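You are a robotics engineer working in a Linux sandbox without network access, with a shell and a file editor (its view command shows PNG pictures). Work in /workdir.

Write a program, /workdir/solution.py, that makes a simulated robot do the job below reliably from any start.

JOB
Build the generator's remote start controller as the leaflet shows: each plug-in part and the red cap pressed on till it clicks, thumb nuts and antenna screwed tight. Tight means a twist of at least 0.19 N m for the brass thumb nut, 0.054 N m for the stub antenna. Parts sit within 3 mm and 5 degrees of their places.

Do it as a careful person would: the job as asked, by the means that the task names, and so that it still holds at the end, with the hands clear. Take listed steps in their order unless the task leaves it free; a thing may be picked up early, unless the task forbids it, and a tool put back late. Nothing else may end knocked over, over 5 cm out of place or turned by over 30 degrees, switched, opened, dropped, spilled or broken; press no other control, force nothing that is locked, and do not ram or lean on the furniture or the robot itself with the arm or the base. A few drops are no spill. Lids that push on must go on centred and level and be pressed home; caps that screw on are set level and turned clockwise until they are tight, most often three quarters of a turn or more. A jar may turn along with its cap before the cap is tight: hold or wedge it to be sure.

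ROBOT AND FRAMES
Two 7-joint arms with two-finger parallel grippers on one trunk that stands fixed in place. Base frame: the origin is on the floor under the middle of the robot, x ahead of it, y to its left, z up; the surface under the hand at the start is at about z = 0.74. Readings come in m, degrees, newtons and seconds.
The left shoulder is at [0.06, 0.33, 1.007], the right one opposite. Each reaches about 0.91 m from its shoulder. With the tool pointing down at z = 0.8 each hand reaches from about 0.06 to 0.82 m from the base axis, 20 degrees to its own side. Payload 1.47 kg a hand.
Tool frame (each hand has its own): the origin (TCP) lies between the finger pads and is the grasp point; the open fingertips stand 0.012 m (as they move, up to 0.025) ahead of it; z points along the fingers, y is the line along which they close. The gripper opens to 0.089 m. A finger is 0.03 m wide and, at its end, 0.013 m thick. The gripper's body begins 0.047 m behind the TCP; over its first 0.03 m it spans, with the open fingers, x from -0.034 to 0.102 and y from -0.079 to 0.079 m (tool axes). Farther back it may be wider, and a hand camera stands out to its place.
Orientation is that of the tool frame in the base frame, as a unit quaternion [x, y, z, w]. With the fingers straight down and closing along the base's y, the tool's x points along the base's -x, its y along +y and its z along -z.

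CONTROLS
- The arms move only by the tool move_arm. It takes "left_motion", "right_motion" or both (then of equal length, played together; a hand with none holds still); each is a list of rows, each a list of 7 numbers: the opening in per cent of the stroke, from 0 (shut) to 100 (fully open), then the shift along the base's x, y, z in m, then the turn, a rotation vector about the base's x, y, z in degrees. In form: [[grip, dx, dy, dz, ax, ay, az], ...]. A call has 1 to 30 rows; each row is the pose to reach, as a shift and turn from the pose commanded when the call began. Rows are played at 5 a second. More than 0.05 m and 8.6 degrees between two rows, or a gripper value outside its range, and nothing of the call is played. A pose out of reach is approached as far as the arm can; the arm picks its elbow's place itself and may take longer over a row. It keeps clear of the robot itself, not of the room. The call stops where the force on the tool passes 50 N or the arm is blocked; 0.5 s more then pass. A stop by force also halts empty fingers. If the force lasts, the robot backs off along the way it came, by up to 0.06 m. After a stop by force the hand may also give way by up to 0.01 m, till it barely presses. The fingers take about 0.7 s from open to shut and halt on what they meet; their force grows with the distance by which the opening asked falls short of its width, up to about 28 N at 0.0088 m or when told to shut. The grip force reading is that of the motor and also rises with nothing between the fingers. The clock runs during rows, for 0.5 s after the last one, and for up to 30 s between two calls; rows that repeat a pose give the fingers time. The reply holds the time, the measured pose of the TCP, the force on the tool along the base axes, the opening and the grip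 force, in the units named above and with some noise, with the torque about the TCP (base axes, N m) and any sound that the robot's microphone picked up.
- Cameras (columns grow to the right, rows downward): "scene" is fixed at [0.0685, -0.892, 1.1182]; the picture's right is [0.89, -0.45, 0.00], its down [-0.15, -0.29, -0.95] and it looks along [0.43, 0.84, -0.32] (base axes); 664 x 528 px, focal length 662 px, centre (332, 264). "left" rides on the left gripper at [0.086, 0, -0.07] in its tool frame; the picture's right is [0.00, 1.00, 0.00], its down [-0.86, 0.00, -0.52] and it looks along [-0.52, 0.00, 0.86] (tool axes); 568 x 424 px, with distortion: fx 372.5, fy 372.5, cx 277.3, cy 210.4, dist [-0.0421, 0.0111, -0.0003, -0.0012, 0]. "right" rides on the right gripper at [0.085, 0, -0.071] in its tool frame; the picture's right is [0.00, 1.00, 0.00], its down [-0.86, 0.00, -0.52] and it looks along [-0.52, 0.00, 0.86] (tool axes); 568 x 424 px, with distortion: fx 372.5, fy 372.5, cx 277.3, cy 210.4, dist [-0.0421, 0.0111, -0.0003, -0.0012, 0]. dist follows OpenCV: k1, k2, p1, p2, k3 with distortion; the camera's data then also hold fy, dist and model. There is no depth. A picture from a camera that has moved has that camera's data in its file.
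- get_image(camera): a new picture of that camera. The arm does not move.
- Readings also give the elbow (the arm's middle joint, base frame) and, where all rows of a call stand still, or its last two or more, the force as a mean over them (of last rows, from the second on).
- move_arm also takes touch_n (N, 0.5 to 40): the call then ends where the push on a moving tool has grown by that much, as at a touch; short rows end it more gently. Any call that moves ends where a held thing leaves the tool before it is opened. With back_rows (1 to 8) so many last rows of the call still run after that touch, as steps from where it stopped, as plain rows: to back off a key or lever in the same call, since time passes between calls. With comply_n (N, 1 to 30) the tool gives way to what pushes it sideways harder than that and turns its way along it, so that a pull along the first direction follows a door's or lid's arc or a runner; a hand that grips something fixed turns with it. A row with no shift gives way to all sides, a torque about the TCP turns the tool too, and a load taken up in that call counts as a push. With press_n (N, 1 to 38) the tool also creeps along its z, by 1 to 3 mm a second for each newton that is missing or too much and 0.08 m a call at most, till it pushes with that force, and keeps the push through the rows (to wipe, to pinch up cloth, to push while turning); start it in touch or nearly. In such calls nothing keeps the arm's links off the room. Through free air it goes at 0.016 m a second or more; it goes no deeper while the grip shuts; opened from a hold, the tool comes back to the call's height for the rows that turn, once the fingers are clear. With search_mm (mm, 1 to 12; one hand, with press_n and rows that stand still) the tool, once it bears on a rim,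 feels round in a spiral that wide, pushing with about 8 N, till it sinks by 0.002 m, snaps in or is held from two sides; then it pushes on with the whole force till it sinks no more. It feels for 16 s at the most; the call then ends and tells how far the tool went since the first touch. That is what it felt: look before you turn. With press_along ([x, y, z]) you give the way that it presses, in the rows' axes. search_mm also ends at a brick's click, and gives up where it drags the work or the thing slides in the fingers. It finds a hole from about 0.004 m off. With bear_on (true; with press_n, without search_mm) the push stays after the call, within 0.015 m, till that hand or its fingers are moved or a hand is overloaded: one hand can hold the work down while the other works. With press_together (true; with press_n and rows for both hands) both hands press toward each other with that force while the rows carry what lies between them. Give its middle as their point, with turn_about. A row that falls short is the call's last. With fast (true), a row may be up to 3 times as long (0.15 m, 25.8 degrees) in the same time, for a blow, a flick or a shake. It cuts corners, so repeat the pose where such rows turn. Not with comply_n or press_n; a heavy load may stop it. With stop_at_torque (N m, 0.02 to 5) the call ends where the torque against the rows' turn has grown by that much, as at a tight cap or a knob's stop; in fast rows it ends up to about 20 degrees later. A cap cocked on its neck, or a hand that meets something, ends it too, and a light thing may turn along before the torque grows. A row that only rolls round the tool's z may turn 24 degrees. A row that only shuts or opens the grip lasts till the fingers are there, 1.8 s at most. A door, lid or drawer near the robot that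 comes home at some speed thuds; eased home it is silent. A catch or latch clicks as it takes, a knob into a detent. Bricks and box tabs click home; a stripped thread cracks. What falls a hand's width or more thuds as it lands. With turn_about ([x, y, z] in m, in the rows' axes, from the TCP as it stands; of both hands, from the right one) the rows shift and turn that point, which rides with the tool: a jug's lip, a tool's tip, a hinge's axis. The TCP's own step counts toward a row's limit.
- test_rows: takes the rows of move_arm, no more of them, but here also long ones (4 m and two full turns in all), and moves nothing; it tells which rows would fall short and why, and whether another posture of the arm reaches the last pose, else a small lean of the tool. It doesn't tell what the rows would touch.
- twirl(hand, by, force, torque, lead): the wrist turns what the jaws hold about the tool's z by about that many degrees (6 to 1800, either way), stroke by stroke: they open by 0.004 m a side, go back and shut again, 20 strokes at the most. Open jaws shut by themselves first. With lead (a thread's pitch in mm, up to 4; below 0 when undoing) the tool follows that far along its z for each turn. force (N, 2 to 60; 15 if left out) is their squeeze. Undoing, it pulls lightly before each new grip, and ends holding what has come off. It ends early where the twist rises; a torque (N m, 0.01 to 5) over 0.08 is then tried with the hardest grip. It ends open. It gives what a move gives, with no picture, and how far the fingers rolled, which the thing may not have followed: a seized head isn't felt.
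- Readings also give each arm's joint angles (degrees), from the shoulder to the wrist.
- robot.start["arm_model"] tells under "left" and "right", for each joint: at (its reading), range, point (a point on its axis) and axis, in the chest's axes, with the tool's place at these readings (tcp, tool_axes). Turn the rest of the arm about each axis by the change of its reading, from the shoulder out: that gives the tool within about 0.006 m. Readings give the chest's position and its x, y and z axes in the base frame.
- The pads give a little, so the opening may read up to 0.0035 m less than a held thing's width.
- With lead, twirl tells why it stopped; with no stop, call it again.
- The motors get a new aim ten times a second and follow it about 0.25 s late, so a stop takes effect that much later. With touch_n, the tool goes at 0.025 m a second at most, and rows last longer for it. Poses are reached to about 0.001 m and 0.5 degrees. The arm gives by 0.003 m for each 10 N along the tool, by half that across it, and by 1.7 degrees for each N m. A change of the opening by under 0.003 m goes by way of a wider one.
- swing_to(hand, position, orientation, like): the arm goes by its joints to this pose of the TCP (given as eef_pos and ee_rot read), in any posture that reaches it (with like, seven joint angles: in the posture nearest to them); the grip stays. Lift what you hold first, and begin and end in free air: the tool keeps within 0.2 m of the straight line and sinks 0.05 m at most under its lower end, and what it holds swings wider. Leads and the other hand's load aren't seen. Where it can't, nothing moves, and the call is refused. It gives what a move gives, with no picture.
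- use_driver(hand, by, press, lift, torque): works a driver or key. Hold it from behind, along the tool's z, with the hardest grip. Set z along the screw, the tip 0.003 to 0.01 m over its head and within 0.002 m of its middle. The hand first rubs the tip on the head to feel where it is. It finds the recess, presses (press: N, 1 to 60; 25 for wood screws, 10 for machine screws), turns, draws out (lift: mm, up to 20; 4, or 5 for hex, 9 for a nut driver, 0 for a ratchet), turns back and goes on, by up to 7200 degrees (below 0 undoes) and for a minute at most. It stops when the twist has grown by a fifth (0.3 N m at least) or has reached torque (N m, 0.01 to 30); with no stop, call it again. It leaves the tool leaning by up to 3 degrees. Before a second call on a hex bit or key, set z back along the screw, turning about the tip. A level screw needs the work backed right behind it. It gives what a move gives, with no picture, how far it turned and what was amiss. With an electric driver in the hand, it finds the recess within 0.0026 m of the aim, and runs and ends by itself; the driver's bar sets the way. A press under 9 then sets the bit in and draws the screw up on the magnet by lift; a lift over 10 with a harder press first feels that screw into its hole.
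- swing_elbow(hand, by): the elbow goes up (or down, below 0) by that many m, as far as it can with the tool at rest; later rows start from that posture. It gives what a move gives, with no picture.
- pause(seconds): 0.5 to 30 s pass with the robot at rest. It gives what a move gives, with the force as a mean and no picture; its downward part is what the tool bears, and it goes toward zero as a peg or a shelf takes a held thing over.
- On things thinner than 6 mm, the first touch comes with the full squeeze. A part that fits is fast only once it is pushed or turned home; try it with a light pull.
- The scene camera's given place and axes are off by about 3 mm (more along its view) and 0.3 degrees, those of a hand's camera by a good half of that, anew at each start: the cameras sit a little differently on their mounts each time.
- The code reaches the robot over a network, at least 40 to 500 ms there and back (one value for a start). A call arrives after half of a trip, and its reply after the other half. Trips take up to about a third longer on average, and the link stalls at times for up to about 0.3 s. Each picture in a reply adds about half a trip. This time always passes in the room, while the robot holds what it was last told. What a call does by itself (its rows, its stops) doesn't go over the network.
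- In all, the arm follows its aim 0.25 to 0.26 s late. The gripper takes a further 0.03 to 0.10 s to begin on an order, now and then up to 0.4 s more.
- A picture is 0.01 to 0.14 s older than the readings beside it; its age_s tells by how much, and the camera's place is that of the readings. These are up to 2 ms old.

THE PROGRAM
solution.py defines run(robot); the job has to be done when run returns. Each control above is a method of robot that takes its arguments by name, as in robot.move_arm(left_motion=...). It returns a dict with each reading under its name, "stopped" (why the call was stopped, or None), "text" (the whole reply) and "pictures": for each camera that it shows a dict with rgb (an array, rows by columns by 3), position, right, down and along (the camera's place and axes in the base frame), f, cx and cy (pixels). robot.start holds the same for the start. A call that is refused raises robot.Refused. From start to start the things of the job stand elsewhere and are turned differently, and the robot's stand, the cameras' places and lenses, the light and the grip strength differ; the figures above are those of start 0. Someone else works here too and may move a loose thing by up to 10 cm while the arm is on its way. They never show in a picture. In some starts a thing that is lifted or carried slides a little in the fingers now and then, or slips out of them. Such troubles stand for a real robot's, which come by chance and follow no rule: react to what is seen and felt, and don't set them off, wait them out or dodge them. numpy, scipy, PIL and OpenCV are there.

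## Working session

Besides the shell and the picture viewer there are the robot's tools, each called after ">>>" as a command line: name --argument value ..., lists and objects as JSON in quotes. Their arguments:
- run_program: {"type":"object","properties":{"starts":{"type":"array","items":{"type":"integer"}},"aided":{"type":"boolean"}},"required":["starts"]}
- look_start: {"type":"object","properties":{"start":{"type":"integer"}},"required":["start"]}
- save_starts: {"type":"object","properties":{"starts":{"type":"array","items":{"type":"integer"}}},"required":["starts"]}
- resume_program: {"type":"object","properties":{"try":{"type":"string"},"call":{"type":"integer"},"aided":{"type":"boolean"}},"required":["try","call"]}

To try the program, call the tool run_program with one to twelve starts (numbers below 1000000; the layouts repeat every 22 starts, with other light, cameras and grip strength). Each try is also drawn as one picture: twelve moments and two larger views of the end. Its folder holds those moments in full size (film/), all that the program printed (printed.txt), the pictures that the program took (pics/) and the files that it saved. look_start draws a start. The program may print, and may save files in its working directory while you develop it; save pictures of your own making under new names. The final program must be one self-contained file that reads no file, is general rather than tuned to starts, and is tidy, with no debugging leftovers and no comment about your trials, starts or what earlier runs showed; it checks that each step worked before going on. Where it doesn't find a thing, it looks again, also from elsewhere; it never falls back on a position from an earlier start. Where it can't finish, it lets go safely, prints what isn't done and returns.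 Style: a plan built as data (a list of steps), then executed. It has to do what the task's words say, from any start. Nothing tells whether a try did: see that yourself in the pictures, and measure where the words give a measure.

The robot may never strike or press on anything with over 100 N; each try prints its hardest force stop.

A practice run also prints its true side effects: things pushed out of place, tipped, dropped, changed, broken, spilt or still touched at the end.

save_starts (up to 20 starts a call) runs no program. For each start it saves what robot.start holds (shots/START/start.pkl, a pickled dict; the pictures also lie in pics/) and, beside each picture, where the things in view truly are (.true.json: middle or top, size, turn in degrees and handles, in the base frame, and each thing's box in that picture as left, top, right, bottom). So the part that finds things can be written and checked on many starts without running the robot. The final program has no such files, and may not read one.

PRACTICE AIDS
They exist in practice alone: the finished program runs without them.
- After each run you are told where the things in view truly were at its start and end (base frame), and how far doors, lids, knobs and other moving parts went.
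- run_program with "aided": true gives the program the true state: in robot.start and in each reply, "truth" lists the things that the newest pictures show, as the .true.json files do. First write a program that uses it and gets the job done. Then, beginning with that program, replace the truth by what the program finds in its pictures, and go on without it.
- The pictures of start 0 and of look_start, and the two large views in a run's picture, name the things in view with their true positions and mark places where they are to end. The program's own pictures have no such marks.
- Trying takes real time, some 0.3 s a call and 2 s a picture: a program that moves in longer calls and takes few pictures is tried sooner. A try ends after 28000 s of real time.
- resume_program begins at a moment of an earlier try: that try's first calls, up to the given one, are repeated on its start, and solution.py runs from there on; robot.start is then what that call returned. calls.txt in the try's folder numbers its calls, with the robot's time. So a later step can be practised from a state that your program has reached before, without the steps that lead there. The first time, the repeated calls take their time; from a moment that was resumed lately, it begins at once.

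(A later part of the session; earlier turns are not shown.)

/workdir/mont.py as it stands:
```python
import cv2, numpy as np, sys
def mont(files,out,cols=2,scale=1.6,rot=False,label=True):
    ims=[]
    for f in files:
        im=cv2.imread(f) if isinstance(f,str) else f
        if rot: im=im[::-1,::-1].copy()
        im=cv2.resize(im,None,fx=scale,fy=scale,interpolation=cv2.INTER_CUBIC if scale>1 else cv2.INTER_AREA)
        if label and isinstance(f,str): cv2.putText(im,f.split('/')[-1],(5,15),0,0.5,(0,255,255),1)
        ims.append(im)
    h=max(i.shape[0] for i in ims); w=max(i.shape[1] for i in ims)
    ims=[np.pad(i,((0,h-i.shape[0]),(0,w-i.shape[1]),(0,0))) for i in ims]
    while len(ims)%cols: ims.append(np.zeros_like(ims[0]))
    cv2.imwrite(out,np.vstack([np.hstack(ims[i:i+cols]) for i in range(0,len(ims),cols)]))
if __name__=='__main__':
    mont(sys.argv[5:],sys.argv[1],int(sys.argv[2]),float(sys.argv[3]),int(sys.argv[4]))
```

```bash
cd /workdir && ls && wc -l src/*.py && cat src/a_geom.py src/b_shape.py
```

```text
crops.py
dev.py
dims0.pkl
dims1.pkl
fix.pkl
mont.py
old
pics
runs
shots
solution.py
src
start0
t1.py
t_kin.py
v
x_cal.py
x_common.py
x_geo.py
x_geo2.py
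x_survey.py
  103 src/a_geom.py
  159 src/b_shape.py
  137 src/c_models.py
  158 src/d_view.py
   65 src/g_kin.py
  622 total
import functools
import itertools
import math
from types import SimpleNamespace

import cv2
import numpy as np
from scipy import ndimage
from scipy.spatial import ConvexHull
from scipy.spatial.transform import Rotation

MM = 1e-3
X, Y, Z = np.eye(3)


# ---------------------------------------------------------------- poses

def unit(v):
    v = np.asarray(v, float)
    return v / np.maximum(np.linalg.norm(v, axis=-1, keepdims=True), 1e-12)


def rot(axis, degrees):
    return Rotation.from_rotvec(unit(axis) * math.radians(degrees)).as_matrix()


def pose(R=None, p=(0, 0, 0)):
    T = np.eye(4)
    if R is not None:
        T[:3, :3] = R
    T[:3, 3] = p
    return T


def shift(x=0.0, y=0.0, z=0.0):
    return pose(p=(x, y, z))


def turn(axis, degrees):
    return pose(rot(axis, degrees))


def inv(T):
    return np.linalg.inv(T)


def apply(T, points):
    """Points (n x 3, or one) under a pose or under a stack of poses."""
    points = np.asarray(points, float)
    if points.ndim == 1:
        return T[..., :3, :3] @ points + T[..., :3, 3]
    return points @ np.swapaxes(T[..., :3, :3], -1, -2) + T[..., None, :3, 3]


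def rotvec(R):
    return Rotation.from_matrix(R).as_rotvec()


def angle_between(A, B):
    """Degrees between the orientations of two poses."""
    cosine = (np.einsum('...ij,...ij->...', A[..., :3, :3], B[..., :3, :3]) - 1) / 2
    return np.degrees(np.arccos(np.clip(cosine, -1, 1)))


def distance(A, B):
    return np.linalg.norm(A[..., :3, 3] - B[..., :3, 3], axis=-1)


def tilt_of(T):
    """Degrees by which a pose's z leans from the vertical."""
    return np.degrees(np.arccos(np.clip(T[..., 2, 2], -1, 1)))


def yaw_of(T):
    return math.degrees(math.atan2(T[1, 0], T[0, 0]))


def nudge(T, step):
    """A pose shifted by step[:3] and turned about its own origin by step[3:] (outer axes)."""
    step = np.asarray(step, float)
    out = np.array(np.broadcast_to(T, step.shape[:-1] + (4, 4)))
    spin = Rotation.from_rotvec(step[..., 3:].reshape(-1, 3)).as_matrix()
    out[..., :3, :3] = spin.reshape(step.shape[:-1] + (3, 3)) @ out[..., :3, :3]
    out[..., :3, 3] += step[..., :3]
    return out


def step_between(A, B):
    return np.r_[B[:3, 3] - A[:3, 3], rotvec(B[:3, :3] @ A[:3, :3].T)]


def align(a, b):
    """The smallest rotation that takes direction a to direction b."""
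    a, b = unit(a), unit(b)
    axis = np.cross(a, b)
    if np.linalg.norm(axis) < 1e-8:
        axis = np.cross(a, X if abs(a[0]) < 0.9 else Y)
    return rot(axis, math.degrees(math.acos(np.clip(a @ b, -1, 1))))


def heading(degrees):
    return np.array([math.cos(math.radians(degrees)), math.sin(math.radians(degrees)), 0.0])


# ---------------------------------------------------------------- shapes (given in mm)

class Solid:
    """A convex solid between two level polygons. Flat ones are marks on a surface."""

    def __init__(self, lower, upper, material, smooth=False):
        n = len(lower)
        self.material = material
        self.corners = v = np.vstack([lower, upper]) * MM
        ring = np.arange(n)
        after, before = np.roll(ring, -1), np.roll(ring, 1)
        sides = unit(np.cross(v[after] - v[ring], v[ring + n] - v[ring]))
        self.normals = np.vstack([sides, -Z, Z])
        self.offsets = np.r_[np.sum(sides * v[:n], 1), -v[0, 2], v[n, 2]]
        self.faces = [[i, j, j + n, i + n] for i, j in zip(ring, after)] + [list(ring), list(ring + n)]
        # each edge: its two corners, its two faces, and whether it shows only as an outline
        self.edges = np.vstack([np.c_[ring, after, ring, 0 * ring + n, 0 * ring],
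                                np.c_[ring + n, after + n, ring, 0 * ring + n + 1, 0 * ring],
                                np.c_[ring, ring + n, before, ring, 0 * ring + smooth]])
        self.flat = np.ptp(v, axis=0).min() < 0.15 * MM

    def face_points(self, face, pitch):
        """Points spread over a face, and the area that each stands for."""
        v = self.corners[self.faces[face]]
        area = np.linalg.norm(np.cross(v, np.roll(v, -1, 0)).sum(0)) / 2
        if len(v) == 4:
            counts = [max(1, round(np.linalg.norm(v[k] - v[0]) / pitch)) for k in (1, 3)]
            s, t = ((np.indices(counts).reshape(2, -1, 1) + 0.5) / np.reshape(counts, (2, 1, 1)))
            points = (v[0] * (1 - s) + v[1] * s) * (1 - t) + (v[3] * (1 - s) + v[2] * s) * t
        else:
            k = np.arange(max(1, round(area / pitch ** 2)))[:, None]
            radius = np.linalg.norm(v[0] - v.mean(0)) * np.sqrt((k + 0.5 * (len(k) > 1)) / len(k))
            points = v.mean(0) + radius * (np.cos(2.4 * k) * X + np.sin(2.4 * k) * Y)
        return points, area / len(points)


def box(material, width, depth, z0, z1, x=0.0, y=0.0, top=None):
    corners = np.array([(-1, -1), (1, -1), (1, 1), (-1, 1)]) / 2
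    width1, depth1, x1, y1 = top or (width, depth, x, y)
    return Solid(np.c_[corners * (width, depth) + (x, y), [z0] * 4],
                 np.c_[corners * (width1, depth1) + (x1, y1), [z1] * 4], material)


def disc(material, diameter, z0, z1, x=0.0, y=0.0, top=None):
    a = np.linspace(0, 2 * np.pi, 24 if diameter > 12 else 12, endpoint=False)
    ring = np.c_[np.cos(a), np.sin(a)] / 2
    return Solid(np.c_[ring * diameter + (x, y), 0 * a + z0], np.c_[ring * (top or diameter) + (x, y), 0 * a + z1],
                 material, smooth=True)


def patch(material, width, depth, z, x=0.0, y=0.0):
    return box(material, width, depth, z, z + 0.05, x, y)


def spot(material, diameter, z, x=0.0, y=0.0):
    return disc(material, diameter, z, z + 0.05, x, y)


class Hull:
    """The planes of several placed convex solids, to tell what they hide or contain."""

    def __init__(self, placed):
        self.empty = not placed
        if placed:
            normals = [s.normals @ T[:3, :3].T for s, T in placed]
            self.offsets = np.concatenate([s.offsets + n @ T[:3, 3] for n, (s, T) in zip(normals, placed)]).astype(np.float32)
            self.normals = np.vstack(normals).astype(np.float32)
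            self.first = np.cumsum([0] + [len(n) for n in normals[:-1]])

    def heights(self, points):
        return self.normals @ points.T.astype(np.float32) - self.offsets[:, None]

    def depth(self, points):
        """How deep each point lies inside (below 0: outside)."""
        if self.empty:
            return np.full(len(points), -1.0)
        return -np.maximum.reduceat(self.heights(points), self.first).min(0)

    def hides(self, points, eye, margin=-0.1 * MM):
        """Whether the solids, grown by the margin, lie between the eye and each point."""
        if self.empty or not len(points):
            return np.zeros(len(points), bool)
        here = self.heights(points) - np.float32(margin)
        slope = self.heights(eye[None]) - np.float32(margin) - here
        t = -here / np.where(np.abs(slope) < 1e-9, np.float32(1e-9), slope)
        enters = np.maximum.reduceat(np.where(slope < 0, t, 0), self.first)
        leaves = np.minimum.reduceat(np.where(slope >= 0, t, 1), self.first)
        return (np.maximum(enters, 0) < np.minimum(leaves, 1)).any(0)


class Shape:
    """A thing made of solids, with points along its edges and on its faces, `pitch` mm apart."""

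    def __init__(self, solids, pitch):
        self.solids, self.pitch = solids, pitch * MM
        self.bulk = [s for s in solids if not s.flat]
        self.opaque = [s for s in self.bulk if s.material != 'clear']
        self.hull = Hull([(s, np.eye(4)) for s in self.opaque])
        self.corners = np.vstack([s.corners for s in self.bulk])
        self.low, self.high = self.corners.min(0), self.corners.max(0)
        self.middle = (self.low + self.high) / 2
        self.radius = np.linalg.norm(self.corners - self.middle, axis=1).max()

    def shown_faces(self, solid):
        if solid.material == 'clear':
            return []
        if not solid.flat:
            return range(len(solid.faces))
        broad = np.abs(solid.normals[:, np.argmin(np.ptp(solid.corners, axis=0))]) > 0.9
        return np.flatnonzero(broad & (self.hull.depth(solid.corners.mean(0) + 0.3 * MM * solid.normals) < 0))

    def edges(self):
        rows = []
        for solid in self.solids:
            shown = self.shown_faces(solid)
            for i, j, f, g, outline in solid.edges:
                a, b = solid.corners[i], solid.corners[j]
                length = np.linalg.norm(b - a)
                if length > 0.5 * MM and (f in shown or g in shown):
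                    f, g = (f, g) if f in shown else (g, f)
                    dark = solid.flat and solid.material == 'hole'
                    n = max(1, round(2 * length / self.pitch))
                    facing = solid.normals[f if solid.flat else g]
                    row = np.r_[(b - a) / n, solid.normals[f], facing, solid.normals[g] * dark, outline]
                    rows += [np.r_[a + (b - a) * (k + 0.5) / n, row] for k in range(n)]
        rows = np.array(rows)
        rows = rows[self.hull.depth(rows[:, :3]) < 0.1 * MM]
        points, spans, one_side, other_side, lighter_side = np.split(rows[:, :15], 5, axis=1)
        return SimpleNamespace(points=points, spans=spans, one_side=one_side, other_side=other_side,
                               lighter_side=lighter_side, outline_only=rows[:, 15] > 0)

    def skin(self):
        marks = Hull([(s, np.eye(4)) for s in self.solids if s.flat])
        points, areas, materials = [], [], []
        for solid in self.solids:
            for face in self.shown_faces(solid):
                spread, area = solid.face_points(face, self.pitch)
                outside = spread + 0.03 * MM * solid.normals[face]
                spread = spread[(self.hull.depth(outside) < 0) & (marks.depth(outside) < 0)]
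                points.append(spread)
                areas.append(np.tile(area * solid.normals[face], (len(spread), 1)))
                materials += [solid.material] * len(spread)
        return SimpleNamespace(points=np.vstack(points), areas=np.vstack(areas), materials=materials)

    def outside(self):
        """Points all over the shape, to check for collisions."""
        return np.vstack([self.corners, self.edges.points[::2], self.skin.points])

    def edges_seen(self, eye):
        """The edge points that show from a place given in the shape's own frame."""
        edges = self.edges
        sight = unit(eye - edges.points)
        a, b = np.sum(sight * edges.one_side, 1), np.sum(sight * edges.other_side, 1)
        seen = np.flatnonzero(np.where(edges.outline_only, a * b < 0, np.maximum(a, b) > 0.05))
        return seen[~self.hull.hides(edges.points[seen], eye)]
```

```bash
cd /workdir && cat src/c_models.py
```

```text
# ---------------------------------------------------------------- the things of the job
# Each has x to the right and y away from the robot when it is in its place. A part's
# origin is the middle of the face that it rests on there.

SIDES = (-1, 1)
CORNERS = list(itertools.product(SIDES, SIDES))
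PLATE_TOP, POST_TOP, SOCKET_TOP, BOARD_TOP, COVER_TOP, EAR_TOP, TRAY_TOP = 16, 26, 15, 1.6, 69, 3, 18.5
BOARD_STUD, EAR_STUD = 87, 148
RELAY_X, RELAY_Y, FRONT_Y = (-66, -22, 22, 66), 46, -48
FUSE_X = {'yellow': -58, 'green': -33, 'red': 33, 'blue': 58}
BLOCK_X, BLOCK_POLES = {'green': -66, 'orange': -24}, {'green': 4, 'orange': 3}
MODULE_X = {'blue': 21, 'red': 66}
CAP_STEM, ANTENNA_STUD = (-75, -45), (80, 50)
TRAY_SLOTS = (-78, -26, 26, 78)


def base_shape():
    solids = [box('wood', 344, 198, 0, 12), box('grey', 230, 170, 12, PLATE_TOP), patch('yellow', 100, 10.5, 12, 0, -93.3),
              disc('metal', 4.8, POST_TOP, 34, -93, 62)]
    for a in SIDES:
        solids += [box('grey', 47, 31, 12, PLATE_TOP, a * 138.5), disc('metal', 4.8, PLATE_TOP, 34, a * EAR_STUD),
                   disc('grey', 12, PLATE_TOP, POST_TOP, a * BOARD_STUD), disc('metal', 4.8, POST_TOP, 42, a * BOARD_STUD),
                   patch('hole', 1.7, 147, PLATE_TOP + 0.5, a * 110.5), patch('hole', 207, 1.7, PLATE_TOP + 0.5, 0, a * 80.6)]
    for a, b in CORNERS:
        solids += [disc('grey', 12, PLATE_TOP, POST_TOP, a * 93, b * 62), spot('metal', 6.2, PLATE_TOP, a * 40, b * 55)]
    return Shape(solids, 9)


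def board_shape():
    top = SOCKET_TOP
    solids = [box('pcb', 200, 140, 0, BOARD_TOP), box('metal', 24, 26, BOARD_TOP, 30)]
    solids += [spot('any', 8, BOARD_TOP, x, y) for x, y in ((-BOARD_STUD, 0), (BOARD_STUD, 0), (-93, 62))]
    for x in RELAY_X:
        solids += [box('cream', 27.5, 29.8, BOARD_TOP, top, x, RELAY_Y)]
        solids += [patch('hole', 5.6, 2, top, x + a * 5.6, RELAY_Y + b * 7) for a, b in CORNERS]
    for colour, x in FUSE_X.items():
        solids += [box('black', 13.2, 31, BOARD_TOP, top, x)]
        for b in SIDES:
            solids += [box(colour, 13.2, 1.7, BOARD_TOP, top, x, b * 16.35), patch('hole', 2.1, 9, top, x, b * 8)]
    for colour, x in BLOCK_X.items():
        width = 7.6 * BLOCK_POLES[colour]
        solids += [box(colour, width + 7.7, 17.8, BOARD_TOP, top, x, FRONT_Y), patch('hole', width - 3, 9.2, top, x, FRONT_Y)]
    for x in MODULE_X.values():
        solids += [box('black', 39.7, 27.7, BOARD_TOP, top, x, FRONT_Y),
                   patch('hole', 25.7, 2.9, top, x, FRONT_Y + 8), patch('hole', 15.6, 2.9, top, x, FRONT_Y - 8)]
    return Shape(solids, 6)


def cover_shape():
    top = COVER_TOP
    solids = [box('clear', 228, 168, 0, top), box('grey', 69, 16.5, top, 88.5),
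              disc('yellow', 42, top, 73, *CAP_STEM), disc('black', 7.7, 73, 83, *CAP_STEM),
              disc('brass', 12, top, 71, *ANTENNA_STUD), disc('brass', 5.5, 71, 80, *ANTENNA_STUD)]
    for a in SIDES:
        solids += [box('grey', 229, 2, 0, 5, 0, a * 83.5), box('grey', 2, 165, 0, 5, a * 113.5),
                   box('grey', 47.5, 30, 0, EAR_TOP, a * 138.25), spot('hole', 8, EAR_TOP, a * EAR_STUD)]
    return Shape(solids, 6)


def tray_shape():
    solids = [box('wood', 220, 220, 1, TRAY_TOP)]
    for x in TRAY_SLOTS:
        solids += [patch('hole', 17.3, 16.9, TRAY_TOP, x, 75), patch('hole', 2.7, 25.8, TRAY_TOP, x)]
    for x, width, depth in ((-80, 28.1, 9.3), (-28, 20.3, 9.3), (23, 25.6, 19.1), (80, 25.6, 19.1)):
        solids += [patch('hole', width, depth, TRAY_TOP, x, -75)]
    return Shape(solids, 10)


def peg_board_shape():
    pegs = [(x, -30) for x in (-84, -28, 28, 84)] + [(-50, 30), (50, 30)]
    return Shape([box('wood', 220, 120, 1, 18)] + [disc('wood', 4.5, 18, 26, *p) for p in pegs], 10)


def leaflet_shape():
    return Shape([box('paper', 424, 210, 0, 264, 0, 105, top=(424, 4, 0, 160))], 24)


def relay_shape():
    return Shape([box('black', 21.6, 27.6, 2.8, 31.7), box('cream', 22.3, 28.3, 0, 2.8), patch('black', 19, 25, -0.05),
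                  patch('any', 16, 14, 31.7)] + [box('metal', 5, 1, -8, 0, a * 5.6, b * 7) for a, b in CORNERS], 4)


def fuse_shape(colour):
    return Shape([box(colour, 7, 28.4, 0, 18.4), box(colour, 9.1, 29.2, 18.4, 21.5)]
                 + [box('metal', 0.9, 8.2, -11.2, 0, 0, b * 8) for b in SIDES], 3.5)


def block_shape(colour):
    poles = BLOCK_POLES[colour]
    solids = [box(colour, 7.6 * poles - 0.2, 14.9, 0, 17.2), box(colour, 7.6 * poles - 4.2, 7.6, -7.6, 0)]
    for x in 7.6 * (np.arange(poles) - (poles - 1) / 2):
        solids += [spot('metal', 5, 17.2, x, 2), box('black', 4.7, 0.05, 4.4, 11.3, x, -7.475)]
    return Shape(solids, 3.5)


def module_shape(colour):
    on_top = {'blue': [box('metal', 18, 17.7, 9.4, 13.2, -6)],
              'red': [box('black', 12, 16, 9.4, 13.1, -8), disc('cream', 9.9, 9.4, 13.2, 9)]}
    return Shape([box('black', 31, 22.6, 0, 7.8), box(colour, 36, 26, 7.8, 9.4), box('metal', 24, 1.4, -7.2, 0, 0, 8),
                  box('metal', 14, 1.4, -7.2, 0, 0, -8)] + on_top[colour], 3.5)


def nut_shape():
    return Shape([disc('brass', 14, 0, 3.8), disc('brass', 24.4, 3.8, 13.6), spot('hole', 6.4, 13.6), spot('hole', 6.4, -0.05)], 3.5)


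def cap_shape():
    return Shape([disc('red', 20, 0, 12), disc('red', 37.8, 12, 19), disc('red', 37.8, 19, 24, top=18), spot('hole', 8, -0.05)], 4.5)


def antenna_shape():
    return Shape([disc('black', 14, 0, 22), disc('black', 14, 22, 27.5, top=9.7), disc('black', 9.7, 27.5, 85, top=8.2)], 4)


def fingertip(gap):
    """How far the fingertips stand ahead of the TCP at an opening."""
    return (math.sqrt(55 ** 2 - (gap / MM / 2 - 8.9) ** 2) - 30) * MM


@functools.cache
def fingers_shape(gap_mm):
    tip, solids = fingertip(gap_mm * MM) / MM, []
    for b in SIDES:
        y = gap_mm / 2
        solids += [box('black', 31, 7, tip - 38, tip, 0, b * (y + 3.5)), box('black', 15, 6, tip - 38, tip - 7, 0, b * (y + 10))]
    return Shape(solids, 4)


@functools.cache
def palm_shape(gap_mm):
    """The gripper behind its fingers, with the camera and the wrist."""
    tip, y = fingertip(gap_mm * MM) / MM, gap_mm / 2
    solids = [box('grey', 76, 96, -155, -44, top=(52, 104, 4, 0)), disc('grey', 78, -270, -155), box('black', 16, 176, -86, -40),
              box('black', 26, 38, -120, -80, -44), box('black', 38, 28, -97, -64, 93), box('black', 40, 12, -120, -88, 55)]
    solids += [box('black', 30, 32, tip - 70, tip - 33, 0, b * (y + 16), top=(30, 15, 0, b * (y + 7.5))) for b in SIDES]
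    return Shape(solids, 11)
```

```bash
cd /workdir && cat src/d_view.py src/g_kin.py dev.py x_common.py
```

```text
# ---------------------------------------------------------------- pictures

class Camera:
    """A hand camera: the correction to its stated place, and its colour cast."""

    def __init__(self):
        self.fix = np.eye(4)
        self.balance = np.ones(3)


class View:
    """A picture, with the gripper that stands in it."""

    def __init__(self, picture, camera, gripper=None):
        self.rgb, self.camera = np.ascontiguousarray(picture['rgb']), camera
        axes = np.array([picture['right'], picture['down'], picture['along']], float).T
        self.stated = pose(Rotation.from_matrix(axes).as_matrix(), picture['position'])
        self.f = np.array([picture['f'], picture.get('fy', picture['f'])], np.float32)
        self.centre = np.array([picture['cx'], picture['cy']], np.float32)
        self.dist = [float(d) for d in picture.get('dist', [0] * 5)]
        self.size = np.array(self.rgb.shape[1::-1])
        self.gripper = gripper or Hull([])

    @property
    def place(self):
        return self.stated @ self.camera.fix

    @property
    def eye(self):
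        return self.place[:3, 3]

    def pixels(self, local):
        """Pixels of points given in the camera's frame."""
        z = np.maximum(local[..., 2], 1e-3)
        x, y = local[..., 0] / z, local[..., 1] / z
        k1, k2, p1, p2, k3 = self.dist
        r = np.minimum(x * x + y * y, 1.5)
        radial = 1 + r * (k1 + r * (k2 + r * k3)) + 2 * (p1 * y + p2 * x)
        return np.stack([x * radial + p2 * r, y * radial + p1 * r], -1) * self.f + self.centre

    def project(self, points):
        return self.pixels(apply(inv(self.place), points))

    def inside(self, uv, border=3):
        return np.all((uv >= border) & (uv < self.size - border), -1)

    def shows(self, points, others=None, border=3):
        """Whether each point is in the picture and hidden by neither the gripper nor the other things."""
        local = apply(inv(self.place), points)
        keep = self.inside(self.pixels(local), border) & (local[:, 2] > 0.03)
        keep[keep] = ~self.gripper.hides(points[keep], self.eye)
        if others:
            keep[keep] = ~others.hides(points[keep], self.eye, margin=-0.4 * MM)
        return keep


def sample(image, uv, border=0):
    """An image's values at pixels (rows x columns x 2)."""
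    return cv2.remap(image, uv.astype(np.float32), None, cv2.INTER_LINEAR, borderValue=border)


def edge_matches(shape, T, view, reach, others=None):
    """Pairs the shape's visible edge points with the picture's edges within `reach` pixels."""
    place = view.place
    seen = shape.edges_seen(apply(inv(T), view.eye))
    seen = seen[view.shows(apply(T, shape.edges.points[seen]), others, reach + 3)]
    if len(seen) < 3:
        return None
    to_camera = inv(place) @ T
    local = apply(to_camera, shape.edges.points[seen])
    uv = view.pixels(local)
    along = view.pixels(local + shape.edges.spans[seen] @ to_camera[:3, :3].T) - uv
    length = np.linalg.norm(along, axis=1)
    along = unit(along)
    across = along[:, ::-1] * (1, -1)
    lighter = view.pixels(local + MM * shape.edges.lighter_side[seen] @ to_camera[:3, :3].T) - uv
    lighter = np.sign(np.sum(lighter * across, 1))[:, None]
    steps = np.arange(-2 * reach - 2, 2 * reach + 3) / 2
    lines = uv[:, None] + steps[:, None] * across[:, None]
    side = (along * np.minimum(length / 3, 1.5)[:, None])[:, None]
    colours = sum(sample(view.rgb, lines + k * side).astype(np.float32) for k in (-1, 0, 1)) / 3
    change = colours[:, 2:] - colours[:, :-2]
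    slope = np.where(lighter == 0, np.linalg.norm(change, axis=2), np.maximum(lighter * change.sum(2), 0) / 1.7)
    slope = cv2.GaussianBlur(slope, (3, 1), 0.7)
    left, mid, right = slope[:, :-2], slope[:, 1:-1], slope[:, 2:]
    merit = mid ** np.where(lighter == 0, 0.5, 1) * np.exp(-0.5 * (steps[2:-2] / (0.7 * reach)) ** 2)
    merit *= (mid >= left) & (mid > right)
    best = np.arange(len(uv)), merit.argmax(1)
    curve = np.minimum(left[best] - 2 * mid[best] + right[best], -1e-6)
    miss = steps[2:-2][best[1]] + 0.25 * np.clip((left[best] - right[best]) / curve, -1, 1)
    strength = np.where(merit[best] > 0, mid[best] ** 2 / (mid[best] ** 2 + 10.0 ** 2), 0)
    pull = np.c_[across, -np.sum(across * local[:, :2], 1) / local[:, 2]] * (view.f[0] / local[:, 2:])
    weight = strength * np.minimum(length, 4) / (1 + (miss / (0.3 * reach)) ** 2) ** 2
    return SimpleNamespace(points=apply(place, local), local=local, pull=pull, miss=miss, strength=strength,
                           length=length, weight=weight, dark=lighter[:, 0] != 0)


def pose_columns(match, view, origin):
    """How a shift and a turn about `origin` move the matched points across their edges."""
    pull = match.pull @ view.place[:3, :3].T
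    return np.hstack([pull, np.cross(match.points - origin, pull)])


FREE = np.array([10 * MM] * 3 + [0.5] * 3)
LEVEL = np.array([10 * MM, 10 * MM, 0.2 * MM, 1e-6, 1e-6, 0.5])


def fit_edges(shape, T, views, reaches=(4, 3, 2, 2), others=None, sigma=FREE, anchor=None, axes=np.eye(3)):
    """The pose at which the shape's edges lie on those of the pictures.

    `sigma` (three shifts and three turns, along `axes`) holds it near `anchor`, or else near its first pose."""
    centre = shift(*shape.middle)
    anchor = (T if anchor is None else anchor) @ centre
    frame = np.kron(np.eye(2), axes)
    stiffness = frame @ np.diag(1 / np.asarray(sigma) ** 2) @ frame.T
    for reach in reaches:
        H, g = stiffness, stiffness @ step_between(T @ centre, anchor)
        for view in views:
            match = edge_matches(shape, T, view, reach, others)
            if match:
                J = pose_columns(match, view, apply(T, shape.middle))
                H, g = H + J.T @ (J * match.weight[:, None]), g + J.T @ (match.weight * match.miss)
        T = nudge(T @ centre, np.linalg.solve(H, g)) @ inv(centre)
    return T


def edge_support(shape, T, views, others=None):
    """The length of the shape's edges, in pixels, that the pictures confirm, and that they should show."""
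    found = total = 0.0
    for view in views:
        match = edge_matches(shape, T, view, 2, others)
        if match:
            found += np.sum(match.length * match.strength * np.exp(-0.5 * (match.miss / 0.8) ** 2))
            total += match.length.sum()
    return found, total


def calibrate(shape, T, views, reaches=(10, 9, 8, 7, 6, 5, 4, 3, 3, 2, 2, 2)):
    """Fits the cameras' corrections together with the pose of a level thing, which it returns."""
    cameras = list(dict.fromkeys(view.camera for view in views))
    stiffness = 1 / np.r_[0.02, 0.02, 0.001, 1e-6, 1e-6, 0.2, ([0.001] * 3 + [0.002] * 3) * len(cameras)] ** 2
    for reach in reaches:
        H = np.diag(stiffness)
        g = stiffness * np.concatenate([np.zeros(6)] + [step_between(c.fix, np.eye(4)) for c in cameras])
        for view in views:
            match = edge_matches(shape, T, view, reach)
            if match:
                slots = np.r_[0:6, 6 * cameras.index(view.camera) + np.arange(6, 12)]
                J = np.hstack([pose_columns(match, view, T[:3, 3]), -match.pull, -np.cross(match.local, match.pull)])
                weight = match.weight * np.where(match.dark, 1, 0.05 if reach > 3 else 0.5)
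                H[np.ix_(slots, slots)] += J.T @ (J * weight[:, None])
                g[slots] += J.T @ (weight * match.miss)
        steps = np.linalg.solve(H, g).reshape(-1, 6)
        T = nudge(T, steps[0])
        for camera, step in zip(cameras, steps[1:]):
            camera.fix = camera.fix @ nudge(np.eye(4), step)
    return T
# ---------------------------------------------------------------- arm kinematics

class Kinematics:
    """One arm's forward and inverse kinematics, for many poses at once (joints in degrees)."""

    def __init__(self, model, chest):
        self.zero = np.array(model['at'], float)
        self.limits = np.array(model['range'], float)
        self.points = apply(chest, np.array(model['point'], float))
        self.axes = unit(np.array(model['axis'], float)) @ chest[:3, :3].T
        tool_axes = Rotation.from_matrix(np.array(model['tool_axes'], float).T).as_matrix()
        self.tool = chest @ pose(tool_axes, model['tcp'])
        self.shoulder = self.points[0]
        self.cross = np.array([np.cross(np.eye(3), a) for a in self.axes])

    def forward(self, joints):
        """Tool poses, and the points and directions of the joints' axes."""
        angles = np.radians(joints - self.zero)
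        T = np.tile(np.eye(4), (len(joints), 1, 1))
        points, axes = np.empty((2, len(joints), 7, 3))
        for i, K in enumerate(self.cross):
            points[:, i] = apply(T, self.points[i])
            axes[:, i] = T[:, :3, :3] @ self.axes[i]
            a = angles[:, i, None, None]
            link = np.tile(np.eye(4), (len(joints), 1, 1))
            link[:, :3, :3] += np.sin(a) * K + (1 - np.cos(a)) * (K @ K)
            link[:, :3, 3] = self.points[i] - link[:, :3, :3] @ self.points[i]
            T = T @ link
        return T @ self.tool, points, axes

    def seeds(self, targets):
        """Elbow-up postures that point the arm at the targets."""
        wrist = targets[:, :3, 3] - 0.25 * targets[:, :3, 2] - self.shoulder
        joints = np.tile([0.0, 30, 0, 100, 0, 50, 0], (len(targets), 1))
        joints[:, 0] = np.degrees(np.arctan2(wrist[:, 1], wrist[:, 0])) * np.sign(self.axes[0, 2])
        T, _, axes = self.forward(joints)
        sine = np.einsum('ni,ni->n', np.cross(T[:, :3, 1], targets[:, :3, 1]), axes[:, 6])
        cosine = np.einsum('ni,ni->n', T[:, :3, 1], targets[:, :3, 1])
        joints[:, 6] = np.degrees(np.arctan2(sine, cosine))
        return joints

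    def inverse(self, targets, start=None, rounds=40):
        """Postures for a stack of tool poses, and whether each pose is reached."""
        joints = self.seeds(targets) if start is None else np.array(np.broadcast_to(start, (len(targets), 7)), float)
        low, high = self.limits[:, 0] + 6, self.limits[:, 1] - 6
        low[3] = 36
        weight = np.array([1, 1, 0.5, 1, 1, 1, 1.0])
        for k in range(rounds):
            T, points, axes = self.forward(joints)
            spin = Rotation.from_matrix(targets[:, :3, :3] @ T[:, :3, :3].transpose(0, 2, 1)).as_rotvec()
            error = np.hstack([targets[:, :3, 3] - T[:, :3, 3], 0.25 * spin])
            J = np.concatenate([np.cross(axes, T[:, None, :3, 3] - points), 0.25 * axes], 2).transpose(0, 2, 1) * weight
            pull = np.zeros_like(joints)
            if start is None and k < rounds - 10:
                pull[:, 2] = 0.5 * np.radians(35 - joints[:, 2])
            error_left = error - np.einsum('nij,nj->ni', J, pull)
            gram = J @ J.transpose(0, 2, 1) + 2e-4 * np.eye(6)
            step = (pull + np.einsum('nji,nj->ni', J, np.linalg.solve(gram, error_left[..., None])[..., 0])) * weight
            step *= np.minimum(1, 0.4 / np.maximum(np.abs(step).max(1, keepdims=True), 1e-9))
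            joints += np.degrees(step)
            joints[:, :6] = np.clip(joints[:, :6], low[:6], high[:6])
        if start is None:
            joints[:, 6] = (joints[:, 6] + 180) % 360 - 180
        return joints, (np.linalg.norm(error, axis=1) < 1e-3) & (np.abs(joints[:, 6]) < high[6])

import json,glob,pickle,time,sys,os
os.environ['OMP_NUM_THREADS']=os.environ['OPENBLAS_NUM_THREADS']='1'
for _f in sorted(glob.glob('/workdir/src/[a-y]_*.py')): exec(compile(open(_f).read(),_f,'exec'))
cv2.setNumThreads(1)
from mont import mont
np.set_printoptions(precision=3,suppress=True,linewidth=170)
MOUNT0=pose(np.array([[0,1,0],[-0.8563,0,-0.5166],[-0.5166,0,0.8563]]).T,(0.086,0,-0.07))
def load_view(f,cam,gap=89):
    p=json.load(open(f[:-4]+'.json')); p['rgb']=cv2.imread(f)[...,::-1]
    v=View(p,cam); v.name=f
    if 'scene' not in f:
        T=v.stated@inv(MOUNT0); v.gripper=Hull([(box('k',36,18,-60,15,0,a*(gap/2+7)),T) for a in(-1,1)])
    return v
def load_run(d,start=False):
    cams={h:Camera() for h in('left','right')}
    return [load_view(f,cams[f[:-4].split('_')[-1]]) for f in sorted(glob.glob(d+'/pics/*.png')) if 'scene' not in f and (start or '/000_' not in f)],cams
def truth(st):
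    th={}
    for c in ['scene','left','right']:
        for t in json.load(open(f'/workdir/shots/{st%22}/pics/000_{c}.true.json'))['things']: th[(t['name'],tuple(t['centre']))]=t
    return list(th.values())
def showfix(c): return step_between(np.eye(4),c.fix)*np.r_[[1000]*3,[57.3]*3]
def ortho(view,T,xr,yr,z=0,res=0.25,grid=10):
    xs=np.arange(xr[0],xr[1],res); ys=np.arange(yr[1],yr[0],-res)
    P=np.stack(np.broadcast_arrays(xs[None],ys[:,None],z),-1)*MM
    uv=view.project(apply(T,P.reshape(-1,3))).reshape(len(ys),len(xs),2)
    im=cv2.remap(view.rgb,uv.astype(np.float32),None,cv2.INTER_CUBIC)[...,::-1].copy()
    if grid:
        for x in range(int(np.ceil(xr[0]/grid))*grid,xr[1],grid):
            u=int((x-xr[0])/res)
            for y in range(int(np.ceil(yr[0]/grid))*grid,yr[1],grid):
                cv2.drawMarker(im,(u,int((yr[1]-y)/res)),(255,0,255),cv2.MARKER_CROSS,4)
                if x==0: cv2.putText(im,str(y),(2,int((yr[1]-y)/res)+4),0,0.35,(0,255,255))
            cv2.putText(im,str(x),(u-8,10),0,0.35,(0,255,255))
    return im
def overlay(view,items,scale=3,half=None,centre=None,gamma=0.8):
    im=view.rgb[...,::-1]; o=np.zeros(2)
    if half:
        s,T=items[0]; c=view.project(apply(T,s.middle) if centre is None else centre); o=np.round(c-half)
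        im=cv2.warpAffine(np.ascontiguousarray(im),np.array([[1,0,-o[0]],[0,1,-o[1]]]),(2*half,2*half))
    im=cv2.resize(im,None,fx=scale,fy=scale,interpolation=cv2.INTER_CUBIC)
    im=(255*(im/255.)**gamma).astype('uint8')
    for k,(s,T) in enumerate(items):
        seen=s.edges_seen(apply(inv(T),view.eye))
        P=s.edges.points[seen]; d=s.edges.spans[seen]*0.3
        ok=apply(inv(view.place)@T,P)[:,2]>0.02
        a=(view.project(apply(T,P-d))-o+0.5)*scale-0.5; b=(view.project(apply(T,P+d))-o+0.5)*scale-0.5
        for p,q in zip(a[ok],b[ok]):
            if np.abs(p).max()<5000 and np.abs(q).max()<5000: cv2.line(im,tuple((p*16).astype(int)),tuple((q*16).astype(int)),(255,255,0) if k==0 else (255,0,255),1,cv2.LINE_AA,4)
    return np.ascontiguousarray(im[::-1,::-1])
import time,json
LOG=open('log.txt','w')
def log(*a):
    print(*a,file=LOG,flush=True)
np.set_printoptions(precision=4,suppress=True,linewidth=170)
def cam_pose(target, dist, elev, az):
    a=heading(az)*math.cos(math.radians(elev))-Z*math.sin(math.radians(elev))
    r=heading(az+90)
    return pose(np.array([r,np.cross(a,r),a]).T,np.array(target)-dist*a)
def tool_of(r,h):
    return pose(Rotation.from_quat(r[h+'_ee_rot']).as_matrix(),r[h+'_eef_pos'])
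def cam_of(p):
    return pose(Rotation.from_matrix(np.array([p['right'],p['down'],p['along']]).T).as_matrix(),p['position'])
def down(yaw,p,tilt=0):
    return pose(rot(Z,yaw)@rot(Y,180+tilt),p)
class Ex:
    def __init__(s,robot):
        s.robot=robot; d=s.r=robot.start
        chest=pose(np.array(d['chest axes']).T,d['chest position'])
        am=d.get('arm_model') or __import__('pickle').load(open('/workdir/shots/0/start.pkl','rb'))['arm_model']
        s.K={h:Kinematics(am[h],chest) for h in ('left','right')}
        s.M={h:pose(np.array([[0,1,0],[-0.8563,0,-0.5166],[-0.5166,0,0.8563]]).T,(0.086,0,-0.07)) for h in s.K}
        s.grip={h:100 for h in s.K}
        s.truth=d.get('truth')
    def thing(s,name):
        return [t for t in s.truth if t['name']==name]
    def upd(s,r,h,what):
        s.r=r
        extra=[l for l in r['text'].split('\n') if not l.startswith(('left_','right_','chest','time_s','left j','right j'))]
        log(what,h,r['time_s'],r['stopped'],'p',r[h+'_eef_pos'],'F',r[h+'_contact_force'],'T',r[h+'_torque'],'gap',r[h+'_finger_gap'],r[h+'_grasp_force'],extra)
        return r
    def go(s,h,T):
        q,ok=s.K[h].inverse(T[None])
        try:
            s.upd(s.robot.swing_to(hand=h,position=T[:3,3].tolist(),orientation=Rotation.from_matrix(T[:3,:3]).as_quat().tolist(),like=q[0].tolist()),h,'swing')
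        except s.robot.Refused as e:
            log('refused',ok,q.round(),e); return False
        return True
    def look(s,h,*a):
        if s.go(h,cam_pose(*a)@inv(s.M[h])):
            s.pic(h,a)
    def pic(s,h,note=''):
        r=s.robot.get_image(camera=h); log('pic',h,s.r['time_s'],note)
        if r.get('truth'): s.truth=r['truth']
        return r
    def tool(s,h): return tool_of(s.r,h)
    def move(s,h,T=None,grip=None,speed=0.2,hold=0,**kw):
        if grip is not None: s.grip[h]=grip
        st=np.zeros(6) if T is None else step_between(s.tool(h),T)
        n=max(1,int(np.ceil(max(np.linalg.norm(st[:3])/(speed*0.2),np.degrees(np.linalg.norm(st[3:]))/8))))
        rows=[[float(s.grip[h])]+(st[:3]*i/n).tolist()+np.degrees(st[3:]*i/n).tolist() for i in range(1,n+1)]
        rows+=[rows[-1]]*hold
        return s.upd(s.robot.move_arm(**{h+'_motion':rows},**kw),h,'move')
    def rel(s,h,d,**kw):
        return s.move(h,shift(*d)@s.tool(h),**kw)
```

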